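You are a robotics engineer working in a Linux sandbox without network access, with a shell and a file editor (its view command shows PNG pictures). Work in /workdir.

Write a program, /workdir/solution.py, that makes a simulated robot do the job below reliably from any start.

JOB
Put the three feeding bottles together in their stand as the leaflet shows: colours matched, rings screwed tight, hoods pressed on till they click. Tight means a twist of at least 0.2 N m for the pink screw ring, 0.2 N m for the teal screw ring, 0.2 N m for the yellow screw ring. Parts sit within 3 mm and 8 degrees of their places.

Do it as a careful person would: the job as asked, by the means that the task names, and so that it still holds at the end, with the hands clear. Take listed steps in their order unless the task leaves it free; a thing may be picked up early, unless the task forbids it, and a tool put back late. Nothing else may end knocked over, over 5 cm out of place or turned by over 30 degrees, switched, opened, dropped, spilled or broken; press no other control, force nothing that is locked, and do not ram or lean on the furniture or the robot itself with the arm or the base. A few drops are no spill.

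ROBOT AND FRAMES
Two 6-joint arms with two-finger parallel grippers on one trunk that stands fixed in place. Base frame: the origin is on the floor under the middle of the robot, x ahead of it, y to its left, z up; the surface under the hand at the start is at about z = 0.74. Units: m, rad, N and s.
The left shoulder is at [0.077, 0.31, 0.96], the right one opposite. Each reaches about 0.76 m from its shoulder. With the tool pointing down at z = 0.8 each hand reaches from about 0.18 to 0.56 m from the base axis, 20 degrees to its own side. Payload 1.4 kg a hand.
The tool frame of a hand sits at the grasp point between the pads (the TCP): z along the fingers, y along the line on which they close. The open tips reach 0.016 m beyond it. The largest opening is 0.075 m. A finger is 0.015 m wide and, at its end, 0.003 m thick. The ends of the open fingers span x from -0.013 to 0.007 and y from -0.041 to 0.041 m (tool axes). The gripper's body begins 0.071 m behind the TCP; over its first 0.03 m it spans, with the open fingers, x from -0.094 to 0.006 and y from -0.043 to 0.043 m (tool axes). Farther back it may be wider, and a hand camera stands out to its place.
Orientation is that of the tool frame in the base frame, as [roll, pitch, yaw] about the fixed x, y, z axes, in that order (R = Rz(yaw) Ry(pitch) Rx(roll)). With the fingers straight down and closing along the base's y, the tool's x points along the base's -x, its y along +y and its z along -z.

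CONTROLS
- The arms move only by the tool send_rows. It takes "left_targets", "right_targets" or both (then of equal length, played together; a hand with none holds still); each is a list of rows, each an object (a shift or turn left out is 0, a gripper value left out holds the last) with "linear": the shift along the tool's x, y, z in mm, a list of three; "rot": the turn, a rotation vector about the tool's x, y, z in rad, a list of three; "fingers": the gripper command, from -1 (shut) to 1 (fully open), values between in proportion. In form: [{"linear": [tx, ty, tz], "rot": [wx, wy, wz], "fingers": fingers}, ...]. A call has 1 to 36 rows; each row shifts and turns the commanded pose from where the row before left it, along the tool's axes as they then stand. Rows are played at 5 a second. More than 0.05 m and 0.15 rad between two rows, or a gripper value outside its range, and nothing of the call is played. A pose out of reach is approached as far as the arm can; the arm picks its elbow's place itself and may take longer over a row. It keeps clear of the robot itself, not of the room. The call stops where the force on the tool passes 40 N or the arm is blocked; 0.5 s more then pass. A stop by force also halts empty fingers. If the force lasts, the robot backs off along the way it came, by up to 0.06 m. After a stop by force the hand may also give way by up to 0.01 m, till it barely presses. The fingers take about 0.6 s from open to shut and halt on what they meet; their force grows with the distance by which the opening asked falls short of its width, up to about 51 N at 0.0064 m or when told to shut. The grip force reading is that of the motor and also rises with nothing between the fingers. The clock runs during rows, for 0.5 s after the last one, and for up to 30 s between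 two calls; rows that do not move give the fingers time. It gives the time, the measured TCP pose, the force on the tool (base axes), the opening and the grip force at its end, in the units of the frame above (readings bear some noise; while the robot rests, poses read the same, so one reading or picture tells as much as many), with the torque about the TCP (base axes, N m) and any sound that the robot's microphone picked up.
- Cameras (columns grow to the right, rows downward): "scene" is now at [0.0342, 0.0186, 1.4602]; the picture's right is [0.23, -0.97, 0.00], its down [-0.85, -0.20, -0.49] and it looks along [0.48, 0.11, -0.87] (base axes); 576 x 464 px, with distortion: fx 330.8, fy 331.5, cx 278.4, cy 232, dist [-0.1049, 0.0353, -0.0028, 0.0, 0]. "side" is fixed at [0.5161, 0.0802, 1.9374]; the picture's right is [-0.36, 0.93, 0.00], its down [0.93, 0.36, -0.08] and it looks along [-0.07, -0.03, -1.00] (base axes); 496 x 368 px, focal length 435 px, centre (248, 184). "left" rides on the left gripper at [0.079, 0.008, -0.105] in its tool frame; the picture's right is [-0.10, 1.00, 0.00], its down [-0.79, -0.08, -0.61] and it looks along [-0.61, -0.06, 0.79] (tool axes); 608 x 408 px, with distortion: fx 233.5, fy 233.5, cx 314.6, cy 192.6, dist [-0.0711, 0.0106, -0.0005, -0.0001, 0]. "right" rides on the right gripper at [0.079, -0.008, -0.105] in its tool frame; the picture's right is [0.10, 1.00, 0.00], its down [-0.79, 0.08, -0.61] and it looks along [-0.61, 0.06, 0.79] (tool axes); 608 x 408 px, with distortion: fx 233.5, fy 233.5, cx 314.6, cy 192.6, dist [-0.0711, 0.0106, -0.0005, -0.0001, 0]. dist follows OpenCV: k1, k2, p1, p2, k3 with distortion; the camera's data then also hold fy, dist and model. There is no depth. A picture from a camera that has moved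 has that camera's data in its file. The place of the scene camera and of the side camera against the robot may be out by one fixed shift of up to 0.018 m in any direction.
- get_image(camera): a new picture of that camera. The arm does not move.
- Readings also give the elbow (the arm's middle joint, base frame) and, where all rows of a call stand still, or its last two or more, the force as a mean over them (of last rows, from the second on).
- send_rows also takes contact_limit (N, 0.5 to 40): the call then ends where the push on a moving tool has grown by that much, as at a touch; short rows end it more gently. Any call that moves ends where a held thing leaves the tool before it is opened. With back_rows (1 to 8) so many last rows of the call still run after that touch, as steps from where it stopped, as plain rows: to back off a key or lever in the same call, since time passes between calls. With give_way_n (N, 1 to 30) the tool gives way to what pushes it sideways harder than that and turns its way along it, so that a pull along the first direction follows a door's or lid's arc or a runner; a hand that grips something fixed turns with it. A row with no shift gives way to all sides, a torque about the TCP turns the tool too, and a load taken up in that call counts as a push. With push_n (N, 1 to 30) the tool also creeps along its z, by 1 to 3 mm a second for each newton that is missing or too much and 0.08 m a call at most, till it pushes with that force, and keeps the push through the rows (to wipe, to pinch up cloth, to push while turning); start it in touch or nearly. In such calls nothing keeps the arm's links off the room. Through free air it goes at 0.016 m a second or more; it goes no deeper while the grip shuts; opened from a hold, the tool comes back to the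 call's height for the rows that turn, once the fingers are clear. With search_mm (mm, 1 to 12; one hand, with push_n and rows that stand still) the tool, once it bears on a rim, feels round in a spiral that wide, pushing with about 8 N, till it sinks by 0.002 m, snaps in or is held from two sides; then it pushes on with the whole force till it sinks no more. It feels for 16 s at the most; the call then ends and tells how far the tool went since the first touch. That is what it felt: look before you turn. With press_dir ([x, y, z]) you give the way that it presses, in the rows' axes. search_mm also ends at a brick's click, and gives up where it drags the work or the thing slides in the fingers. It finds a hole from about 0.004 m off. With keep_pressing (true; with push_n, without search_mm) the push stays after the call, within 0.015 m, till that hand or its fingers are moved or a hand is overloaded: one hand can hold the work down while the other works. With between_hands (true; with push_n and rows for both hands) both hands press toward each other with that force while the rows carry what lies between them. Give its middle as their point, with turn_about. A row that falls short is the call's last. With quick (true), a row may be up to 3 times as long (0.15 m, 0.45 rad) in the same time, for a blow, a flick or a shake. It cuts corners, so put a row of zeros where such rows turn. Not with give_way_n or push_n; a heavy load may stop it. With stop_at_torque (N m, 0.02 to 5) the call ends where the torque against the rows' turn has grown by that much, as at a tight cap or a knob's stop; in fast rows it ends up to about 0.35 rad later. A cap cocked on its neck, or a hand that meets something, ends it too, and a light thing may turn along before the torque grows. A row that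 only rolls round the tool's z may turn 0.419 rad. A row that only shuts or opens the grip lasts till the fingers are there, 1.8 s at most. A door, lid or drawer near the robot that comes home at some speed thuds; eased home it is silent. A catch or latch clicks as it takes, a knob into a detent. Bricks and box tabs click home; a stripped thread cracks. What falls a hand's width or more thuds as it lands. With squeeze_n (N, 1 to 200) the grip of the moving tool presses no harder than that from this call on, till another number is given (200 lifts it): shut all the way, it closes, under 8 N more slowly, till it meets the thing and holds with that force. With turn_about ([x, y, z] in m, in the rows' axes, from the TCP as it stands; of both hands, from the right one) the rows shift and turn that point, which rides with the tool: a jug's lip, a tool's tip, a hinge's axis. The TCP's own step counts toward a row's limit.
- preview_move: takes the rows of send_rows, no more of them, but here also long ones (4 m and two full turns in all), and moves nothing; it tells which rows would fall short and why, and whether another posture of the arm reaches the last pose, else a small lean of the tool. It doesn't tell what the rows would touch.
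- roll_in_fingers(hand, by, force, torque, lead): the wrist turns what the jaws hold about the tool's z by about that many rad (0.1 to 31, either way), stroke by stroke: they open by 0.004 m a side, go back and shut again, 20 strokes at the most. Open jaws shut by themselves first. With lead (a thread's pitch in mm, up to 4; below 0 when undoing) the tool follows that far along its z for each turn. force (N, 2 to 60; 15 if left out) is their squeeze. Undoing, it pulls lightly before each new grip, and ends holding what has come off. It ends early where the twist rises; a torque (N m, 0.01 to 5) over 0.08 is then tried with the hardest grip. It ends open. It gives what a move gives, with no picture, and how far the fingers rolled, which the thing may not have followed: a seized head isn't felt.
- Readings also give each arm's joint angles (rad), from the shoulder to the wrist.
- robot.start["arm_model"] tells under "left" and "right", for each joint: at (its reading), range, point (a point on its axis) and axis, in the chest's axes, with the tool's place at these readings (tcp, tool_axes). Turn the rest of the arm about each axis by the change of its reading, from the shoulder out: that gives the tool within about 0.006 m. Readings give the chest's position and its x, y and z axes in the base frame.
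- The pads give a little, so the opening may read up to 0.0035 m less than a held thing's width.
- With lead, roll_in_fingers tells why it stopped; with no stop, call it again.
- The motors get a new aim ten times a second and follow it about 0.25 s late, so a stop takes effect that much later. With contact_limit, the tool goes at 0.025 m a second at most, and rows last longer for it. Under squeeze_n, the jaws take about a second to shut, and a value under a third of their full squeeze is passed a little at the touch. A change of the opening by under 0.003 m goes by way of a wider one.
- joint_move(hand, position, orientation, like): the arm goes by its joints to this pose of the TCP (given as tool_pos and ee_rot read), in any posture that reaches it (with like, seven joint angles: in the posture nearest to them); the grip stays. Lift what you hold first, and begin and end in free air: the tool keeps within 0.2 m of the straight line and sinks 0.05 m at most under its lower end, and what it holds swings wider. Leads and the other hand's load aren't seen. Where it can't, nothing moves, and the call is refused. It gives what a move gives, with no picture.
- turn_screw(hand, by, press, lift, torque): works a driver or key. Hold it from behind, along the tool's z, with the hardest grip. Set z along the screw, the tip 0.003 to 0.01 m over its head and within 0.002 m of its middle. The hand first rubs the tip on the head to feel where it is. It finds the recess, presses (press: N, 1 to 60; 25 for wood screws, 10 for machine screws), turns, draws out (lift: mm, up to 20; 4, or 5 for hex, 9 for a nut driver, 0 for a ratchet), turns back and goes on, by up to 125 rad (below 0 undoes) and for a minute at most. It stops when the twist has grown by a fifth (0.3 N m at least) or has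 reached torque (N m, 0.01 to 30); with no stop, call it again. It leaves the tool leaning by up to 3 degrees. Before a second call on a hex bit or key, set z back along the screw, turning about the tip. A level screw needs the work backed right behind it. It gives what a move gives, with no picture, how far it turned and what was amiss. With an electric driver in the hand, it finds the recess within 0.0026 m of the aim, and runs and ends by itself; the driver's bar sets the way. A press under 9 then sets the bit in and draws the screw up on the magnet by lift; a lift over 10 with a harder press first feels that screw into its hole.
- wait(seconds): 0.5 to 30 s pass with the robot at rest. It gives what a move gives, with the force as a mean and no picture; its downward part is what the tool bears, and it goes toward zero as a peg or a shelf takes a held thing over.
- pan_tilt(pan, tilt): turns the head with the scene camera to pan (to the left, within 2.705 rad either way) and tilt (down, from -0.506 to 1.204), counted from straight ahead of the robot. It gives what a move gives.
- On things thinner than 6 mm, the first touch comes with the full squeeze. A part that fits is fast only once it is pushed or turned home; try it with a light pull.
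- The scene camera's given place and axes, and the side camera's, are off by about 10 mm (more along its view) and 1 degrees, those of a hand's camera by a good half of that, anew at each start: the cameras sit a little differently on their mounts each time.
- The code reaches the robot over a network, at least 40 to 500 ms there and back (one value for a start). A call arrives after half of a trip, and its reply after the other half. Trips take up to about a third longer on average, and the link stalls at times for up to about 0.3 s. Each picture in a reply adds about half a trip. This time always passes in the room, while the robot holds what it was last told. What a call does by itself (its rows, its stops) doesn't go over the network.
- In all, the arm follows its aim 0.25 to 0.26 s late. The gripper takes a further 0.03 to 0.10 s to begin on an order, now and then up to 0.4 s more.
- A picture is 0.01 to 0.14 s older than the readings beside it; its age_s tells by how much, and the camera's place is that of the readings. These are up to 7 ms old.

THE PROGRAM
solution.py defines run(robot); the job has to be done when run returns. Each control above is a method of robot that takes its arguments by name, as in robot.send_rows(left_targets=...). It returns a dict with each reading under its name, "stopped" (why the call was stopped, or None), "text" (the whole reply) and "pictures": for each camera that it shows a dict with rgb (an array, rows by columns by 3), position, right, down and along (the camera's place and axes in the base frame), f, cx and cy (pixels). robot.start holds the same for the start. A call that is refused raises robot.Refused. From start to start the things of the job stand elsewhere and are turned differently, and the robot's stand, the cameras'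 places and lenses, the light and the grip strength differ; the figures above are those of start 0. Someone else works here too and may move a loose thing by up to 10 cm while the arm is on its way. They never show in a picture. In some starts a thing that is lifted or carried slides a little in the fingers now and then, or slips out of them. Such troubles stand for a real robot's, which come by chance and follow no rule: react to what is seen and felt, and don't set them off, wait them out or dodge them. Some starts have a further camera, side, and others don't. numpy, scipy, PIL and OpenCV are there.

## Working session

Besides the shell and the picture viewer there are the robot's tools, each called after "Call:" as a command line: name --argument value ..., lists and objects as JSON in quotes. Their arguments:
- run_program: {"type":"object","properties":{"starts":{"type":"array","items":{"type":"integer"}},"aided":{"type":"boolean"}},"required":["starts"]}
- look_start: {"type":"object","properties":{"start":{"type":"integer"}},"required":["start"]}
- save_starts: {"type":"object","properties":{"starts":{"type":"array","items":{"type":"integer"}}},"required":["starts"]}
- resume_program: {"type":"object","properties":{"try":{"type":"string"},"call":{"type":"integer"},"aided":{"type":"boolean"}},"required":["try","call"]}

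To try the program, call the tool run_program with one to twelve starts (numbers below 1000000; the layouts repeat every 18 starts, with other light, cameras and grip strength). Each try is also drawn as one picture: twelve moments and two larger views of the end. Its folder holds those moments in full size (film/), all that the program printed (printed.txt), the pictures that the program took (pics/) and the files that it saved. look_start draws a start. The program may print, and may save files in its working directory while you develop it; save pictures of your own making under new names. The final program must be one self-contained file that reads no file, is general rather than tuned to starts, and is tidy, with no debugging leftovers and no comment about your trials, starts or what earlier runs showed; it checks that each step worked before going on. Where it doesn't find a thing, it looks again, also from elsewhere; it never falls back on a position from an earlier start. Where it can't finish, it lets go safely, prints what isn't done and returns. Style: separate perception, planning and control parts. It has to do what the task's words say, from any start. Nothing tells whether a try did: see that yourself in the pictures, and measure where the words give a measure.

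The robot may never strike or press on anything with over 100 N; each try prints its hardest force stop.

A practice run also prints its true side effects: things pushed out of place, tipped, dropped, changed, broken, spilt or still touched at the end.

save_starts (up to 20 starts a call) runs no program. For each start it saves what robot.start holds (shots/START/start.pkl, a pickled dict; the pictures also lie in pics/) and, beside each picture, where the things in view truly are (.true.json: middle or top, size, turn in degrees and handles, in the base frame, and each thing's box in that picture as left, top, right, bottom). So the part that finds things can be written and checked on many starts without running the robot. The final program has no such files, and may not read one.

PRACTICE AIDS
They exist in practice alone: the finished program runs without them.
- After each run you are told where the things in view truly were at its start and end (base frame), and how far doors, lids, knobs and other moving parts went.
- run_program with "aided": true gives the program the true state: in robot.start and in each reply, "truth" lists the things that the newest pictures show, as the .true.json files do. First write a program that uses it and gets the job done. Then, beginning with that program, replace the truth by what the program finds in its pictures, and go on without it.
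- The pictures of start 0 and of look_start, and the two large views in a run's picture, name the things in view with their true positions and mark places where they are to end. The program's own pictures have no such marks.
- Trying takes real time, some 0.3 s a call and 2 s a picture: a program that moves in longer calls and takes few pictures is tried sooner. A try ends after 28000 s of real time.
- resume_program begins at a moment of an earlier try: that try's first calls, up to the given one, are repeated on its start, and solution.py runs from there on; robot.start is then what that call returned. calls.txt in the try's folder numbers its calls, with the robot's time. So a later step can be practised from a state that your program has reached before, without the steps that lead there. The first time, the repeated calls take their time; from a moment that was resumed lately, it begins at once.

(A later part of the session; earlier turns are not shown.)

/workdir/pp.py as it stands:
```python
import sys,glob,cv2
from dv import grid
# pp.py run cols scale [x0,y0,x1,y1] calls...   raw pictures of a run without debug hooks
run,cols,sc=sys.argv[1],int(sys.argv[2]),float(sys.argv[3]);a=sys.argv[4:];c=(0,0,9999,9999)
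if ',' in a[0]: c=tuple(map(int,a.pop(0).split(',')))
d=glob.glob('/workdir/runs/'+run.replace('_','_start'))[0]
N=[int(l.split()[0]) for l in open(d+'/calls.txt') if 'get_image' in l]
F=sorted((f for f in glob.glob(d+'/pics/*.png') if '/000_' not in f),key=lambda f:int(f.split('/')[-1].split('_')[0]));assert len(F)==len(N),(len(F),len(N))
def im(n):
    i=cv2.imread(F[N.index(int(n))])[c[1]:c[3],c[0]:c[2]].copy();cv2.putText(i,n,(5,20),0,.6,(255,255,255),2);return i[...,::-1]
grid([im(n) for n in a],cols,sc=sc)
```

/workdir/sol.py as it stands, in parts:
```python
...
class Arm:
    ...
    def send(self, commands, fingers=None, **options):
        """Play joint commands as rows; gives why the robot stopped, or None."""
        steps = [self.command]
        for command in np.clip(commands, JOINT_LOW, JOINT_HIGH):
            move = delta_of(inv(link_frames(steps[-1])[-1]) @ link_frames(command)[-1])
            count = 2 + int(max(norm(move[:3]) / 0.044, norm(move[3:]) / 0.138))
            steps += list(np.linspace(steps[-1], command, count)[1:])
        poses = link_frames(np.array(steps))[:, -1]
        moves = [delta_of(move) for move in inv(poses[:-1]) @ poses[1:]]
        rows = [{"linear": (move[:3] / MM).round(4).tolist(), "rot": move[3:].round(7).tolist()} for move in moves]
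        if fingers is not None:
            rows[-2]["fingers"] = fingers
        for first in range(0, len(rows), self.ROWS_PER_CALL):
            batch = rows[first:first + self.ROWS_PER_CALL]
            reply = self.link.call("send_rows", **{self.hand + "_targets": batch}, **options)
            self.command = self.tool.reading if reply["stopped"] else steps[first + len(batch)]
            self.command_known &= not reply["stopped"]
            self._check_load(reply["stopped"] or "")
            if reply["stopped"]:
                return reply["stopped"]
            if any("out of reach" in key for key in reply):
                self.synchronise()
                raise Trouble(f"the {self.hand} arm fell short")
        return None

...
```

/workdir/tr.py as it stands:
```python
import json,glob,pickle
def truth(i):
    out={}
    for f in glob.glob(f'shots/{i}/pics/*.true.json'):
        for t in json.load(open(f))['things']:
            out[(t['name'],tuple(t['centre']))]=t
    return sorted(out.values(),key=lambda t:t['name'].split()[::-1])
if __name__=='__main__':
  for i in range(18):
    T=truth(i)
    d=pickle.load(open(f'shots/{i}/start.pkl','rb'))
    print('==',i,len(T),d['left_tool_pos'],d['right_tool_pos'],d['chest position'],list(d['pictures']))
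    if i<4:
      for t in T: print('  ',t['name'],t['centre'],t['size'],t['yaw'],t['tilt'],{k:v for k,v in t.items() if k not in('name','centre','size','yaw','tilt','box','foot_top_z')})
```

```bash
cd /workdir; sed -n '280,320p;345,376p;550,700p;740,908p' src/b_see.py
```

```text
class Thing(Node):
    def __init__(self, belief, kind, colour):
        super().__init__(belief)
        self.kind, self.colour, self.shape = kind, colour, SHAPES.get(kind)
        self.known = self.may_have_fallen = self.refuted = False
        self.misses = self.times_seen = 0
        self.sightings, self.tried_grasps = [], []

    def __str__(self):
        return f"{self.colour} {self.kind}"

    def spread(self, *spreads):
        """A round part's turn about its own axis cannot be seen and is left alone."""
        free = np.r_[np.ones(5), self.kind == "collar" or self.kind not in STEPS]
        return super().spread(*spreads) * np.outer(free, free)

    def place(self, parent, local, *spreads):
        super().place(parent, local, *spreads)
        self.known, self.refuted, self.misses, self.sightings = True, False, 0, []

    @property
    def lost(self):
        return self.misses > 0 or self.times_seen < 2

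    @property
    def leeway(self):
        """How far from its last place the thing may turn up."""
        return np.inf if self.misses > 3 or self.times_seen < 2 else max(0.13 * self.lost, 2 * self.shape.radius)

    def lose(self):
        """The thing has fallen, and may be anywhere."""
        self.place(None, self.pose, 0, 0)
        self.known, self.may_have_fallen, self.times_seen = False, True, 0

    def rides_on(self, other):
        return self.parent is other or isinstance(self.parent, Thing) and self.parent.rides_on(other)


# ======================================================================================
# Perception: fitting one thing to one picture
# ======================================================================================
class Fit:
    """The small move of a thing that lays its outline on the colour edges of a picture."""

    EDGE_NOISE = 1.2
    MODEL_ERROR = np.r_[[0.25 * MM] * 3, [0.1 * DEG] * 3]
    ROUGHNESS = {"tube tray": 6, "post tray": 6}
    # clear plastic mirrors its surroundings near its outline and loses its colour there
    FRINGE = {"bottle": 8 * MM, "hood": 3 * MM}

    def __init__(self, picture, thing, others, prior, roam=False):
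        self.picture, self.thing, self.others = picture, thing, others
        self.prior = prior + 1e-12 * np.eye(6)
        self.start = inv(picture.camera.pose) @ thing.pose
        self.delta, self.pull, self.information = np.zeros(6), np.zeros(6), np.zeros((6, 6))
        self.support = self.surprise = self.fill = 0.0
        self.fringe = int(self.FRINGE.get(thing.kind, 0) * picture.focal / norm(self.start[:3, 3]))
        # away from the table a teat looks like the walls and the paper behind it, so any edge has to do
        self.any_edge = thing.kind == "teat" and thing.position[2] > TABLE + 0.03
        self.in_view = self._share_in_view()
        if self.in_view > (0.3 if thing.kind in STEPS and not isinstance(thing.parent, Thing) else 0.12):
            self._refine(self._roam() if roam else self._slide())

    @property
    def good(self):
        faint = self.thing.colour == "yellow" and self.thing.kind in ("bottle", "hood")
        support, fill = (0.66, 0.2) if self.any_edge else (0.38, 0.35) if faint else (0.55, 0.45)
        return self.support > support and self.fill > fill and self.surprise < 25

    def beats(self, rival):
        return self.good and (rival is None or not rival.good or self.support > rival.support + 0.12)

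    def _sketch(self):
class World:
    """All that is believed about the table, the things on it and the robot's true poses."""

    def __init__(self):
        self.belief = Filter()
        self.tools = {hand: Tool(self.belief, hand) for hand in HANDS}
        self.grippers = {hand: Thing(self.belief, "gripper", "dark") for hand in HANDS}
        for hand in HANDS:
            self.grippers[hand].place(self.tools[hand], np.eye(4), 0, 0)
        self.cameras = {}
        self.table = None
        self.leaflet = Thing(self.belief, "leaflet", "white")
        self.stand = Thing(self.belief, "stand", "white")
        self.trays = [Thing(self.belief, kind, "grey") for kind in ("tube tray", "post tray")]
        self.facings = dict.fromkeys(self.trays, np.zeros(3))
        self.parts = [Thing(self.belief, kind, {"straw": "blue", "teat": "white"}.get(kind, colour))
                      for kind in STEPS for colour in COLOURS]
        self.things = [self.leaflet, self.stand] + self.trays + self.parts

    def part(self, kind, colour):
        return next(part for part in self.parts if (part.kind, part.colour) == (kind, colour))

    def well(self, colour):
        """The pose of a bottle that stands in the well of a colour."""
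        return self.stand.pose @ shift(np.r_[np.array(WELLS[colour]) * MM, BOTTLE_IN_WELL])

    def seat(self, kind, colour):
        """Where a part comes to rest when it is put on, before it is screwed or pressed home."""
        if kind == "bottle":
            return self.well(colour)
        bottle = self.part("bottle", colour)
        below = bottle.pose if bottle.parent is self.stand else self.well(colour)
        height = {"ring": RING_ON_THREAD, "hood": HOOD_ON_RING}.get(kind, SEATS[kind])
        return shift(below[:3, 3] + height * Z) @ spin(Z, yaw_of(self.stand.pose))

    def parts_at(self, pose):
        """The parts that have been put into the well below a pose."""
        return [part for part in self.parts
                if part.rides_on(self.stand) and norm((part.position - pose[:3, 3])[:2]) < 0.03]

    def covered(self, thing):
        cover = {"straw": "teat", "teat": "hood", "ring": "hood"}.get(thing.kind)
        return thing.rides_on(self.stand) and any(part.kind == cover for part in self.parts_at(thing.pose))

    def follow(self, readings):
        for hand in HANDS:
            joints = solve_joints(read_tool(readings, hand))
            if np.isfinite(joints).all():
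                self.tools[hand].follow(joints)
            self.grippers[hand].shape = gripper_shape(round(readings[hand + "_finger_gap"] / MM * 2) / 2)

    def develop(self, name, data):
        """Make a picture of what a camera gave; its first one tells how the camera is mounted."""
        if name not in self.cameras:
            self.cameras[name] = Camera(self.belief)
            if name in HANDS:
                tool = self.tools[name]
                read = shift(ARM_BASE[name]) @ link_frames(tool.reading)[-1]
                self.cameras[name].place(tool, inv(read) @ stated_pose(data), 5, 0.7)
            else:
                self.cameras[name].place(None, stated_pose(data), 14, 1.2)
        picture = Picture(data, self.cameras[name])
        self.cameras[name].picture = picture.extract(())
        return picture

    def backdrop(self, picture, leave_out, near=None):
        """Patches of the known things; with near, only of those in about the same line of sight."""
        to_camera, patches = inv(picture.camera.pose), []
        for other in self.things + list(self.grippers.values()):
            if other.known and other not in leave_out:
                seen = to_camera @ other.pose
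                if near is not None:
                    a, b = seen[:3, 3], (to_camera @ near.pose)[:3, 3]
                    span = other.shape.radius / norm(a) + near.shape.radius / norm(b)
                    if norm(a / norm(a) - b / norm(b)) > span + 0.1:
                        continue
                patches += sketch(picture, other.shape, other.colour, seen)
        return patches

    def fit(self, picture, thing, slack=0.0):
        """Fit a thing, with more doubt about its pose if slack is given; also gives how the filter's errors move it."""
        jacobian = adjoint(inv(thing.pose)) @ (thing.motion() - picture.camera.motion())
        prior = jacobian @ self.belief.covariance @ jacobian.T + slack
        roam = np.any(slack) and thing.parent is not None
        return Fit(picture, thing, self.backdrop(picture, [thing], thing), prior, roam), jacobian

    def measure(self, picture, thing, slack=0.0, rival=None):
        """Fit a thing and take the fit in if it is good and beats its rival; gives the better of the two."""
        fit, jacobian = self.fit(picture, thing, slack)
        if not fit.beats(rival):
            return rival or fit
        thing.loosen(slack)
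        self.belief.update(jacobian, fit.information, fit.pull)
        thing.misses, thing.times_seen = 0, thing.times_seen + 1
        if thing in self.trays:
            self.orient_tray(picture, thing)
        if thing.parent is None:
            colours = [piece.colour or thing.colour for piece in thing.shape.pieces]
            sighting = Sighting(picture.extract(colours), fit.others, inv(picture.camera.pose) @ thing.pose)
            thing.sightings = thing.sightings[-3:] + [sighting]
        return fit

    def seen_askew(self, picture, part):
        """Whether a part is seen at its seat, and the pose in which it is seen if it lies askew there."""
        straight = self.measure(picture, part)
        askew = self.fit(picture, part, part.spread((5, 5, 6), (11, 11, 4)))[0]
        if not askew.beats(straight):
            return straight.good, None
        poses = np.array([part.pose, part.pose @ small_move(askew.delta)])
        pixels_apart = norm(np.subtract(*picture.project(carry(poses, part.shape.points))))
        apart = pixels_apart * norm(askew.start[:3, 3]) / picture.focal
        return True, poses[1] if apart.mean() > 3 * MM else None

    def track(self, picture, leave_out=()):
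        """Measure the known things, the largest in the picture first; gives those that were seen."""
        eye = picture.camera.position
        known = sorted((thing for thing in self.things
                        if thing.known and thing not in (self.leaflet, *leave_out) and not self.covered(thing)),
                       key=lambda thing: norm(thing.position - eye) / thing.shape.radius)
        for thing in known:
            if isinstance(thing.parent, Tool):
                thing.loosen(thing.spread((0.3, 0.1, 0.5), 0.2 if thing.kind == "teat" else 0.5, np.zeros(3)))
        fits = {thing: self.measure(picture, thing) for thing in known}
        for thing in known:
            if (isinstance(thing.parent, Tool) or not fits[thing].good) and fits[thing].in_view > 0.3:
                fits[thing] = self.measure(picture, thing, self.slack(thing), fits[thing])
            if not fits[thing].good and fits[thing].in_view > 0.6:
                thing.misses += 1
            thing.refuted = bool(fits[thing].support < 0.3 and fits[thing].in_view > 0.6)
            thing.times_seen = max(thing.times_seen - thing.refuted, 0)
        return {thing for thing in known if fits[thing].good}

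    @staticmethod
    def slack(thing):
        """How a thing may have been nudged, or have slid in the fingers, since it was last seen."""
        if isinstance(thing.parent, Tool):
            across, swivel = {"collar": (1, 12), "straw": (1, 12), "teat": (0.15, 1.5)}.get(thing.kind, (0.25, 8))
            return thing.spread((4, across, 5), (6 * across, swivel, 6 * across), np.zeros(3))
        return thing.spread((4, 4, 0.3), (0, 0, 3)) * (thing.parent is None)

    def find_turn(self, picture, collar):
        """Measure a collar that may have turned any way round its bottle; tells whether it was seen."""
        others, seen = self.backdrop(picture, [collar], collar), inv(picture.camera.pose) @ collar.pose
        turns = spin(Z, np.arange(-90, 90, 6) * DEG)
        sketches = [sketch(picture, collar.shape, collar.colour, seen @ turn) for turn in turns]
        gains = [best_shift(picture, own, others, 2)[1] if own else 0 for own in sketches]
        if max(gains) < 100:
            return False
        collar.change_axes(turns[np.argmax(gains)])
        return self.measure(picture, collar, collar.spread(0, (0, 0, 4))).good

    def inside_table(self, points):
        """How far points lie inside the edges of the table."""
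        pose, half = self.table
        return (half - abs(carry(inv(pose), points)[..., :2])).min(-1)

    def ground(self, point):
        """The height of the surface on which a part at this point would rest."""
        for thing in [self.stand] + self.trays:
            top = thing.shape.pieces[0].points.max(0)
            if thing.known and (abs(carry(inv(thing.pose), point)[0, :2]) < top[:2]).all():
                return TABLE + top[2]
        return TABLE

    def plausible(self, point):
        if self.inside_table(point)[0] < 0 or min(norm((point - base)[:2]) for base in ARM_BASE.values()) > 0.88:
            return False
        behind = carry(inv(self.leaflet.pose), point)[0]
        return behind[0] < -0.01 or abs(behind[1]) > 0.225 + 0.3 * behind[0]

    def over_table(self, picture):
        """The picture with every colour class blanked where it shows neither the table nor what is on it."""
        pose, half = self.table
        top = Shape([slab(*(2 * half / MM + 10), [0, 40], 1)])
        mask = np.zeros(picture.valid.shape, np.float32)
        for patch in sketch(picture, top, None, inv(picture.camera.pose) @ pose):
            cv2.fillConvexPoly(mask, patch.pixels.astype(np.int32), 1)
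        blanked = copy(picture)
        blanked.classes = {colour: member * mask for colour, member in picture.classes.items()}
        return blanked

    def seeds(self, picture, colour, size, others):
        """Pixels in the middle of blobs of a colour that no known thing explains."""
        free = picture.classes[colour] * picture.valid
        for patch in others:
            if patch.colour == colour:
                cv2.fillConvexPoly(free, np.round(patch.pixels).astype(np.int32), 0)
                cv2.polylines(free, [np.round(patch.pixels).astype(np.int32)], True, 0, 4)
        radius = size * picture.focal / (picture.camera.position[2] - TABLE + 0.1)
        step = max(1, int(radius / 3))
        dense = ndimage.gaussian_filter(cv2.blur(free, (step, step))[::step, ::step], radius / step / 2)
        peaks = np.argwhere((dense == ndimage.maximum_filter(dense, int(2 * radius / step) | 1)) & (dense > 0.12))
        peaks = peaks[np.argsort(-dense[tuple(peaks.T)])][:, ::-1] * step
        return list(peaks.astype(float))

    def rests(self, picture, thing, seed):
        """The ways in which a thing seen near a pixel may rest, each with its height if that is not on the ground."""
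        if not thing.may_have_fallen or thing.kind not in STEPS:
            return [(rest, None) for rest in usual_rests(thing.kind)]
        ways = [(rest, None) for rest in RESTS[thing.kind]]
        for seat in (self.seat(thing.kind, colour) for colour in COLOURS):
            point = picture.on_level(seed, seat[2, 3])
            at_seat = point is not None and norm(point - seat[:3, 3]) < 0.05
            if at_seat and (thing.kind == "bottle" or self.parts_at(seat)):
                ways += [(PERCHED, seat[2, 3] + 4 * MM)] + [(ACROSS, seat[2, 3] + 30 * MM)] * (thing.kind == "straw")
        return ways

    def guesses(self, picture, thing, seed, others):
        """The best pose near a seed pixel for each way in which the thing may rest."""
        to_camera, shape = inv(picture.camera.pose), thing.shape
        family = [(thing, np.eye(4))] + [(part, inv(thing.pose) @ part.pose)
                                         for part in self.parts if part.rides_on(thing)]
        for rest, perch in self.rests(picture, thing, seed):
            leaning = spin(X, rest[0] * DEG)
            lift = -carry(leaning, shape.points)[:, 2].min()

            def attempt(yaw, pixel, reach):
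                point = picture.on_level(pixel, perch or TABLE + lift)
                if point is None or self.inside_table(point)[0] < -0.06:
                    return 0, 0, yaw, pixel, None
                if thing.kind in STEPS and not perch:
                    point = picture.on_level(pixel, self.ground(point) + lift)
                pose = shift(point) @ spin(Z, yaw) @ leaning
                own = [patch for member, offset in family
                       for patch in sketch(picture, member.shape, member.colour, to_camera @ pose @ offset)]
                if not own:
                    return 0, 0, yaw, pixel, None
                pixels = reach * shape.radius * picture.focal / norm(point - picture.camera.position)
                moved, gain, share = best_shift(picture, own, others, int(np.clip(pixels, 2, 60)))
                return gain, share, yaw, pixel + moved, pose

            if rest[0] % 180 or thing is self.stand:
                yaws = np.arange(0, 360, 18)
            else:
                yaws = np.arange(0, 180 if thing.kind == "collar" or thing in self.trays else 1, 15)
            rough = sorted((attempt(yaw * DEG, seed, 0.8) for yaw in yaws), key=lambda tried: -tried[0])
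            best = max(rough[:1] + [attempt(yaw, pixel, 0.2) for _, share, yaw, pixel, _ in rough[:4] if share > 0.05],
                       key=lambda tried: tried[0])
            for turn in (6, 3, 0):
                if best[1] > 0.05:
                    turns = {-turn, 0, turn} if len(yaws) > 1 else {0}
                    best = max((attempt(best[2] + t * DEG, best[3], 0.15) for t in turns), key=lambda tried: tried[0])
            if best[1] > 0.12 and self.plausible(best[4][:3, 3]):
                yield Guess(best[0], thing.kind, best[4], rest)

    def search(self, picture, wanted):
        """Look all over a picture for things; gives those found."""
        found = set()
        for colour in dict.fromkeys(thing.colour for thing in wanted):
            group = [thing for thing in wanted if thing.colour == colour]
            absent = [thing for thing in self.things if any(thing is other or thing.rides_on(other) for other in group)]
            others = self.backdrop(picture, absent)
            kinds = {thing.kind: thing for thing in sorted(group, key=lambda thing: thing.may_have_fallen)}
            size = min(thing.shape.radius for thing in group) * 0.7
            guesses = []
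            for seed in self.seeds(picture, colour, size, others)[:25]:
                span = 5 * size * picture.focal / (picture.camera.position[2] - TABLE)
                near = [patch for patch in others
                        if (patch.pixels.min(0) < seed + span).all() and (patch.pixels.max(0) > seed - span).all()]
                for thing in kinds.values():
                    guesses += self.guesses(picture, thing, seed, near)
            for guess in sorted(guesses, key=lambda guess: -guess.gain):
                away = {thing: norm(thing.position - guess.pose[:3, 3]) if thing.known else 0.11
                        for thing in group if thing.kind == guess.kind and thing not in found}
                free = [thing for thing in away if away[thing] < thing.leeway]
                if free and self.adopt(picture, min(free, key=away.get), guess, set(absent) - found):
                    found.add(min(free, key=away.get))
        return found

    def adopt(self, picture, thing, guess, absent):
        """Move a thing to a guessed pose if that explains more fresh pixels than before and its outline fits."""
        def explained(sighting, pose):
            own = sketch(sighting.picture, thing.shape, thing.colour, sighting.pose @ inv(thing.pose) @ pose)
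            return np.array(best_shift(sighting.picture, own, sighting.others, 4)[1:] if own else (0, 0))

        sightings = [Sighting(picture, self.backdrop(picture, absent), inv(picture.camera.pose) @ thing.pose)]
        close = norm(thing.position - guess.pose[:3, 3]) < 2 * thing.shape.radius
        if thing.misses < 2 and close:
            sightings += thing.sightings
        old, new = (sum(explained(sighting, pose)[0] for sighting in sightings) for pose in (thing.pose, guess.pose))
        rivals = [part for part in self.parts if part.known and part.parent is None and part is not thing
                  and thing.kind in STEPS and norm((part.position - guess.pose[:3, 3])[:2]) < 0.022]
        taken = any(not part.lost and (abs(part.position[2] - guess.pose[2, 3]) < 0.02 or part.kind == "bottle")
                    for part in rivals)
        if taken or explained(sightings[0], guess.pose)[1] < 0.12 or thing.known and new < 1.05 * old + 10:
            return False
        before = dict(vars(thing)), self.belief.covariance.copy()
        _, tilt_spread, height_spread = guess.rest
        thing.times_seen *= close
        thing.place(None, guess.pose, (20, 20, height_spread), (tilt_spread, tilt_spread, 8))
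        if self.measure(picture, thing).good:
            for part in rivals:
                part.times_seen = 0
            return True
        vars(thing).update(before[0])
        self.belief.covariance = before[1]
        return False

    def orient_tray(self, picture, tray):
        """A tray's outline is the same when turned round; the edges of its fixtures tell how it stands."""
        half_turn = spin(Z, np.pi)
        for pose in (tray.pose, tray.pose @ half_turn):
            patches = sketch(picture, tray.shape, tray.colour, inv(picture.camera.pose) @ pose)
            edges = sum(pick_pixels(picture.classes["grey edge"], patch.pixels).mean()
                        for patch in patches if not patch.sharp)
            self.facings[tray] = self.facings[tray] + edges * pose[:3, 0]
        if self.facings[tray] @ tray.pose[:3, 0] < 0:
            tray.change_axes(half_turn)
            tray.sightings = []

    def discover(self, picture, review=()):
        """Search a picture for whatever is lost, large things first, and for better poses of those under review."""
        found = set()
        for group in ([self.stand], self.trays, self.parts):
            wanted = [thing for thing in group if thing.parent is None and (thing.lost or thing in review)]
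            if wanted:
                found |= self.search(self.over_table(picture), wanted)
        return found
```

```bash
cd /workdir; python3 pp.py 052_136 4 0.6 574 576 579 587 589 591 598 599 602 611 613 621; ls -t /tmp/*.png *.png 2>/dev/null | head -2; grep -n "def grid" -A12 dv.py
```

```text
/tmp/endh_051.png
/tmp/end_051.png
13:def grid(ims,cols,out='/workdir/v/a.png',sc=1):
14-    ims=[cv2.resize(i,None,fx=sc,fy=sc,interpolation=cv2.INTER_AREA if sc<1 else cv2.INTER_CUBIC) for i in ims]
15-    H=max(i.shape[0] for i in ims);W=max(i.shape[1] for i in ims)
16-    g=np.zeros(((len(ims)+cols-1)//cols*H,cols*W,3),np.uint8)
17-    for k,i in enumerate(ims): g[k//cols*H:k//cols*H+i.shape[0],k%cols*W:k%cols*W+i.shape[1]]=i
18-    cv2.imwrite(out,g[...,::-1])
19-def overlay(S,W,pic,seen=None,sc=2,grip=True):
20-    im=cv2.resize(pic.rgb,None,fx=sc,fy=sc,interpolation=cv2.INTER_CUBIC);tc=np.linalg.inv(pic.camera.pose)
21-    for t in W.things+(list(W.grippers.values()) if grip else []):
22-        if not t.known: continue
23-        P=S.sketch(pic,t.shape,t.colour,tc@t.pose)
24-        for c in {p.colour for p in P}:
25-            m=np.zeros(im.shape[:2],np.uint8)
```

View /workdir/v/a.png

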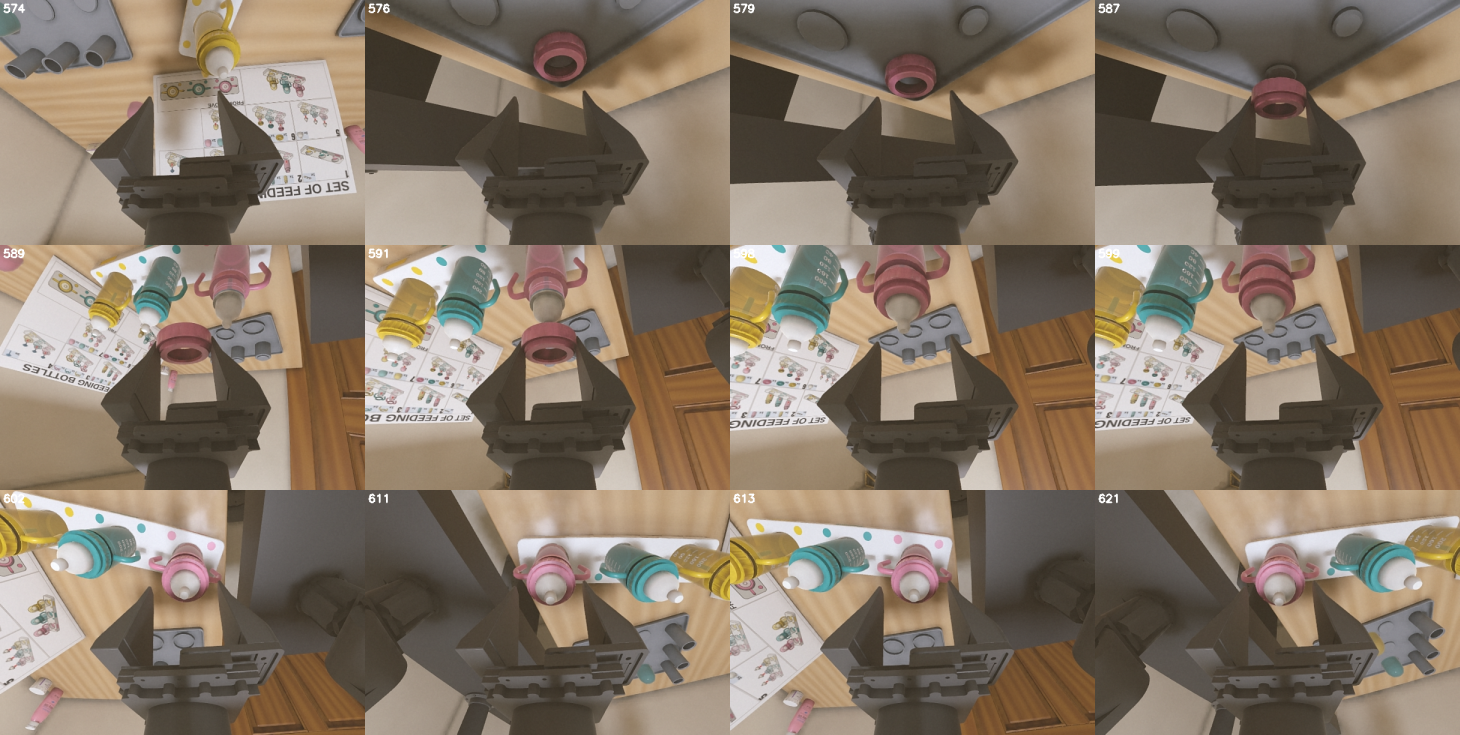

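View /workdir/runs/052_start136/film/09_1362s.png

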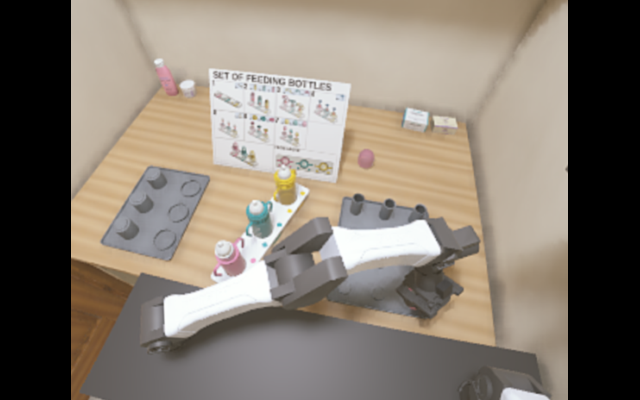

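```bash
cd /workdir; awk '$2>1515 && $2<1640' runs/052_start136/calls.txt | sed 's/send_rows/r/; s/get_image/IMG/; s/ s / /' | tr '\n' ';'; python3 pp.py 052_136 4 0.6 623 631 633 639 642 645 647 650 655 657 659 $(awk '$1>659 && /get_image/{print $1}' runs/052_start136/calls.txt | head -5)
```

```text
658 1518.1 r;659 1518.4 IMG;660 1521.6 r;661 1521.8 IMG;662 1527.4 r;663 1527.6 IMG;664 1530.5 r;665 1532.2 r;666 1534.2 r;667 1535.9 r;668 1537.8 r;669 1539.6 r;670 1539.8 IMG;671 1543.3 r;672 1543.5 IMG;673 1546.6 r;674 1546.8 IMG;675 1550.1 r;676 1550.3 IMG;677 1555.7 r;678 1556.0 IMG;679 1559.0 r;680 1560.7 r;681 1562.5 r;682 1562.7 IMG;683 1566.6 r;684 1566.8 IMG;685 1570.3 r;686 1570.5 IMG;687 1573.7 r;688 1573.9 IMG;689 1579.2 r;690 1579.5 IMG;691 1582.3 r;692 1584.1 r;693 1585.8 r;694 1586.0 IMG;695 1588.9 r;696 1589.1 IMG;697 1592.6 r;698 1592.8 IMG;699 1596.2 r;700 1596.4 IMG;701 1601.5 r;702 1601.8 IMG;703 1604.6 r;704 1606.4 r;705 1608.3 r;706 1608.5 IMG;707 1612.2 r;708 1612.4 IMG;709 1615.1 r;710 1615.3 IMG;711 1618.7 r;712 1619.0 IMG;713 1624.1 r;714 1624.4 IMG;715 1627.2 r;716 1629.0 r;717 1630.7 r;718 1631.0 IMG;719 1634.7 r;720 1635.0 IMG;721 1638.4 r;722 1638.6 IMG;
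```

View /workdir/v/a.png

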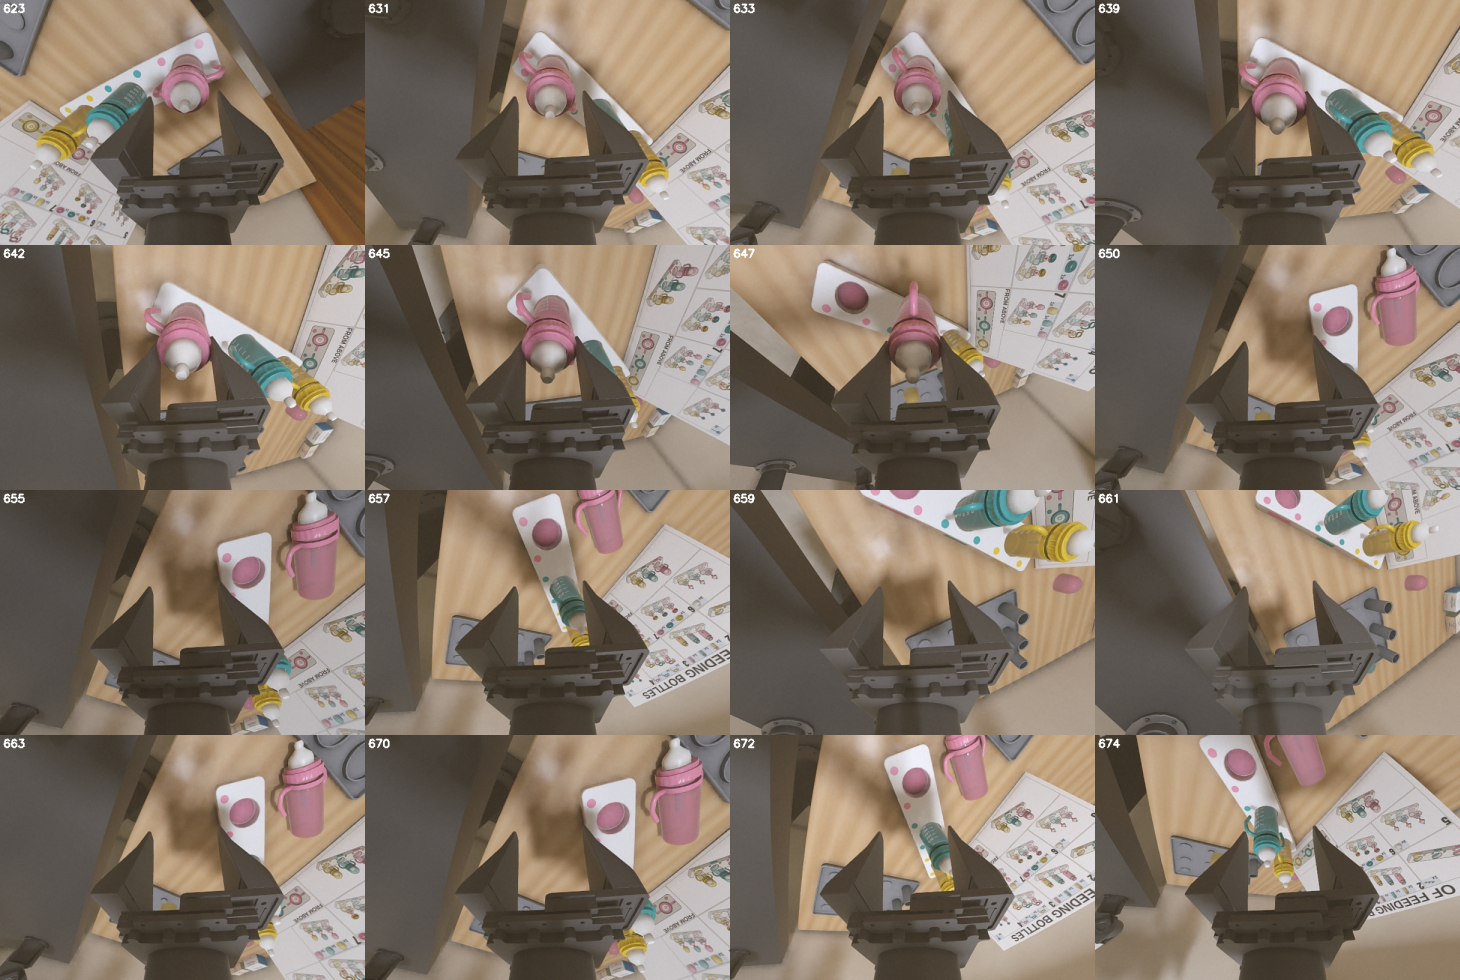

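```bash
cd /workdir; awk '$2>760 && $2<1420' runs/052_start137/calls.txt | sed 's/send_rows/r/; s/get_image/IMG/; s/\.[0-9] s / /' | tr '\n' ';'
```

```text
308 760 r;309 762 r;310 763 IMG;311 768 r;312 768 IMG;313 771 r;314 771 IMG;315 774 r;316 776 r;317 778 r;318 780 r;319 781 r;320 783 r;321 785 r;322 786 r;323 788 r;324 790 r;325 790 IMG;326 793 r;327 794 IMG;328 803 r;329 807 r;330 808 IMG;331 810 r;332 813 r;333 813 IMG;334 816 r;335 818 r;336 819 r;337 821 r;338 824 r;339 827 r;340 829 r;341 830 IMG;342 836 r;343 836 IMG;344 839 r;345 839 IMG;346 841 r;347 843 r;348 845 r;349 847 r;350 849 r;351 851 r;352 853 r;353 854 joint_move;354 855 IMG;355 863 r;356 863 IMG;357 866 r;358 866 IMG;359 869 r;360 871 r;361 872 r;362 874 r;363 876 r;364 878 r;365 880 r;366 882 r;367 883 r;368 887 r;369 889 r;370 889 IMG;371 896 r;372 896 IMG;373 899 r;374 899 IMG;375 902 r;376 903 r;377 905 r;378 907 r;379 909 r;380 911 r;381 913 r;382 915 r;383 917 r;384 917 IMG;385 924 r;386 927 r;387 928 IMG;388 931 r;389 932 IMG;390 934 r;391 937 r;392 938 r;393 941 r;394 944 r;395 944 IMG;396 947 r;397 948 IMG;398 951 r;399 951 IMG;400 954 r;401 956 r;402 957 r;403 959 r;404 961 r;405 963 r;406 965 r;407 967 r;408 967 IMG;409 970 r;410 971 IMG;411 974 r;412 974 IMG;413 978 r;414 979 joint_move;415 980 IMG;416 987 r;417 988 IMG;418 994 r;419 994 IMG;420 1000 r;421 1001 IMG;422 1022 r;423 1028 r;424 1028 IMG;425 1034 r;426 1034 IMG;427 1038 r;428 1038 IMG;429 1045 r;430 1045 IMG;431 1052 r;432 1053 IMG;433 1058 r;434 1058 IMG;435 1064 r;436 1064 IMG;437 1069 r;438 1070 IMG;439 1074 r;440 1075 IMG;441 1080 r;442 1081 IMG;443 1087 r;444 1091 r;445 1091 IMG;446 1096 r;447 1097 IMG;448 1102 r;449 1102 IMG;450 1106 r;451 1106 IMG;452 1110 r;453 1110 IMG;454 1114 r;455 1115 IMG;456 1122 r;457 1127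 r;458 1127 IMG;459 1130 r;460 1131 IMG;461 1134 r;462 1135 IMG;463 1140 r;464 1140 IMG;465 1147 r;466 1147 IMG;467 1152 r;468 1152 IMG;469 1157 r;470 1157 IMG;471 1163 r;472 1163 IMG;473 1169 r;474 1169 IMG;475 1176 r;476 1176 IMG;477 1183 r;478 1187 r;479 1187 IMG;480 1193 r;481 1193 IMG;482 1199 r;483 1200 IMG;484 1205 r;485 1206 IMG;486 1211 r;487 1211 IMG;488 1215 r;489 1215 IMG;490 1225 r;491 1225 IMG;492 1231 r;493 1232 IMG;494 1238 r;495 1239 IMG;496 1246 r;497 1246 IMG;498 1253 r;499 1253 IMG;500 1258 r;501 1258 IMG;502 1263 r;503 1263 IMG;504 1279 r;505 1285 r;506 1286 IMG;507 1290 r;508 1290 IMG;509 1296 r;510 1296 IMG;511 1310 r;512 1310 IMG;513 1313 r;514 1315 r;515 1316 r;516 1318 r;517 1320 r;518 1323 r;519 1326 r;520 1326 IMG;521 1331 r;522 1331 IMG;523 1335 r;524 1336 IMG;525 1339 r;526 1339 IMG;527 1342 r;528 1343 IMG;529 1345 r;530 1347 r;531 1349 r;532 1351 r;533 1352 r;534 1354 r;535 1356 r;536 1358 r;537 1359 r;538 1361 r;539 1363 r;540 1365 r;541 1367 r;542 1369 r;543 1370 r;544 1372 r;545 1374 r;546 1376 r;547 1378 r;548 1380 r;549 1382 r;550 1383 IMG;551 1386 r;552 1387 IMG;553 1390 r;554 1390 IMG;555 1392 r;556 1394 r;557 1396 r;558 1398 r;559 1400 r;560 1401 IMG;561 1408 r;562 1409 IMG;563 1411 r;564 1413 r;565 1413 IMG;566 1415 r;567 1417 r;568 1419 r;
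```

```bash
cd /workdir; awk '$2>1900' runs/052_start139/calls.txt | sed 's/send_rows/r/; s/get_image/IMG/; s/\.[0-9] s / /' | tr '\n' ';'
```

```text
725 1901 r;726 1903 r;727 1905 r;728 1906 IMG;729 1907 IMG;730 1910 r;731 1916 r;732 1916 IMG;733 1919 r;734 1922 r;735 1924 r;736 1926 r;737 1933 r;738 1935 r;739 1937 r;740 1939 r;741 1939 IMG;742 1949 r;743 1950 r;744 1951 IMG;745 1954 r;746 1956 r;747 1958 r;748 1965 r;749 1968 r;750 1969 r;751 1971 r;752 1972 IMG;753 1981 r;754 1983 r;755 1984 IMG;756 1987 r;757 1989 r;758 1991 r;759 1996 r;760 1998 r;761 2000 r;762 2002 r;763 2003 IMG;764 2008 r;765 2009 joint_move;766 2010 IMG;767 2013 r;768 2015 r;769 2017 r;770 2019 r;771 2021 r;772 2024 r;773 2031 r;774 2034 r;775 2036 r;776 2038 r;777 2038 IMG;778 2043 r;779 2044 IMG;780 2047 r;781 2049 r;782 2051 r;783 2054 r;784 2057 r;785 2061 r;786 2064 r;787 2066 r;788 2068 r;789 2068 IMG;790 2070 IMG;791 2077 r;792 2077 IMG;793 2080 r;794 2083 r;795 2085 r;796 2087 r;797 2089 r;798 2091 r;799 2093 r;800 2095 r;801 2097 r;802 2098 IMG;803 2106 r;804 2111 r;805 2112 IMG;806 2115 r;807 2115 IMG;808 2118 r;809 2121 r;810 2123 r;811 2125 r;812 2127 r;813 2130 r;814 2132 r;815 2133 IMG;816 2138 r;817 2138 IMG;818 2142 r;819 2143 IMG;820 2147 r;821 2149 r;822 2151 r;823 2153 r;824 2155 r;825 2157 r;826 2159 r;827 2161 r;828 2170 r;829 2170 IMG;830 2174 r;831 2174 IMG;832 2177 r;833 2179 r;834 2181 r;835 2183 r;836 2186 r;837 2188 r;838 2189 IMG;839 2199 r;840 2201 r;841 2203 r;842 2209 r;843 2211 joint_move;844 2211 IMG;845 2217 r;846 2218 IMG;847 2252 r;848 2252 IMG;849 2256 r;850 2259 r;851 2260 IMG;852 2263 r;853 2266 r;854 2268 r;855 2270 r;856 2273 r;857 2275 r;858 2277 r;859 2280 r;860 2283 r;861 2284 IMG;862 2288 r;863 2289 IMG;864 2291 r;865 2293 r;866 2295 r;867 2297 r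;868 2300 r;869 2303 r;870 2303 IMG;871 2306 r;872 2306 IMG;873 2309 r;874 2312 r;875 2314 r;876 2316 r;877 2318 r;878 2321 r;879 2323 r;880 2325 r;881 2328 r;882 2330 r;883 2331 IMG;884 2339 r;885 2340 joint_move;886 2340 IMG;887 2348 r;888 2348 IMG;889 2351 r;890 2353 r;891 2355 r;892 2357 r;893 2359 r;894 2365 r;895 2371 r;896 2371 IMG;897 2375 r;898 2377 r;899 2378 IMG;900 2381 r;901 2383 r;902 2386 r;903 2387 r;904 2390 r;905 2393 r;906 2393 IMG;907 2397 r;908 2398 IMG;909 2402 r;910 2402 IMG;911 2406 r;912 2408 r;913 2410 r;914 2412 r;915 2414 r;916 2416 r;917 2418 r;918 2420 r;919 2422 r;920 2429 r;921 2429 IMG;922 2433 r;923 2433 IMG;924 2437 r;925 2438 IMG;926 2468 r;927 2473 r;928 2474 IMG;929 2476 r;930 2478 r;931 2480 r;932 2482 r;933 2485 r;934 2487 r;935 2490 r;936 2523 r;937 2523 IMG;938 2529 r;939 2535 r;940 2536 IMG;941 2540 r;942 2542 r;943 2544 r;944 2546 r;945 2549 r;946 2552 r;947 2552 IMG;948 2558 r;949 2560 r;950 2563 r;951 2564 r;952 2569 r;953 2570 joint_move;954 2571 IMG;955 2576 r;956 2577 IMG;957 2582 r;958 2587 r;959 2588 IMG;960 2591 r;961 2594 r;962 2594 IMG;963 2598 r;964 2600 r;965 2602 r;966 2604 r;967 2606 r;968 2608 r;969 2610 r;970 2613 r;971 2614 IMG;972 2620 r;973 2621 IMG;974 2625 r;975 2626 IMG;976 2630 r;977 2632 r;978 2635 r;979 2638 r;980 2639 IMG;981 2642 r;982 2643 IMG;983 2646 r;984 2649 r;985 2651 r;986 2654 r;987 2655 IMG;988 2658 r;989 2659 IMG;990 2662 r;991 2664 r;992 2667 r;993 2670 r;994 2670 IMG;995 2674 r;996 2674 IMG;997 2678 r;998 2680 r;999 2682 r;1000 2693 r;1001 2695 r;1002 2695 IMG;1003 2698 r;1004 2700 r;1005 2702 r;1006 2704 r;1007 2706 r;1008 2707 IMG;1009 2708 IMG;1010 2715 r;
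```

```bash
cd /workdir; python3 pp.py 052_137 5 0.5 312 314 325 327 330 333 341 343 345 354 384 387 389 395 397 399 408 410 412 415 417 419 421 424 426 428 430 458 460 462; cp v/a.png v/b.png; python3 pp.py 052_139 5 0.5 829 831 838 844 846 848 851 861 863 870 872 883 886 888 896 899 906 908 910 921 923 925 928 937 940 947 954 956 959 962 971 973 975 980 982
```

```text
(no output)
```

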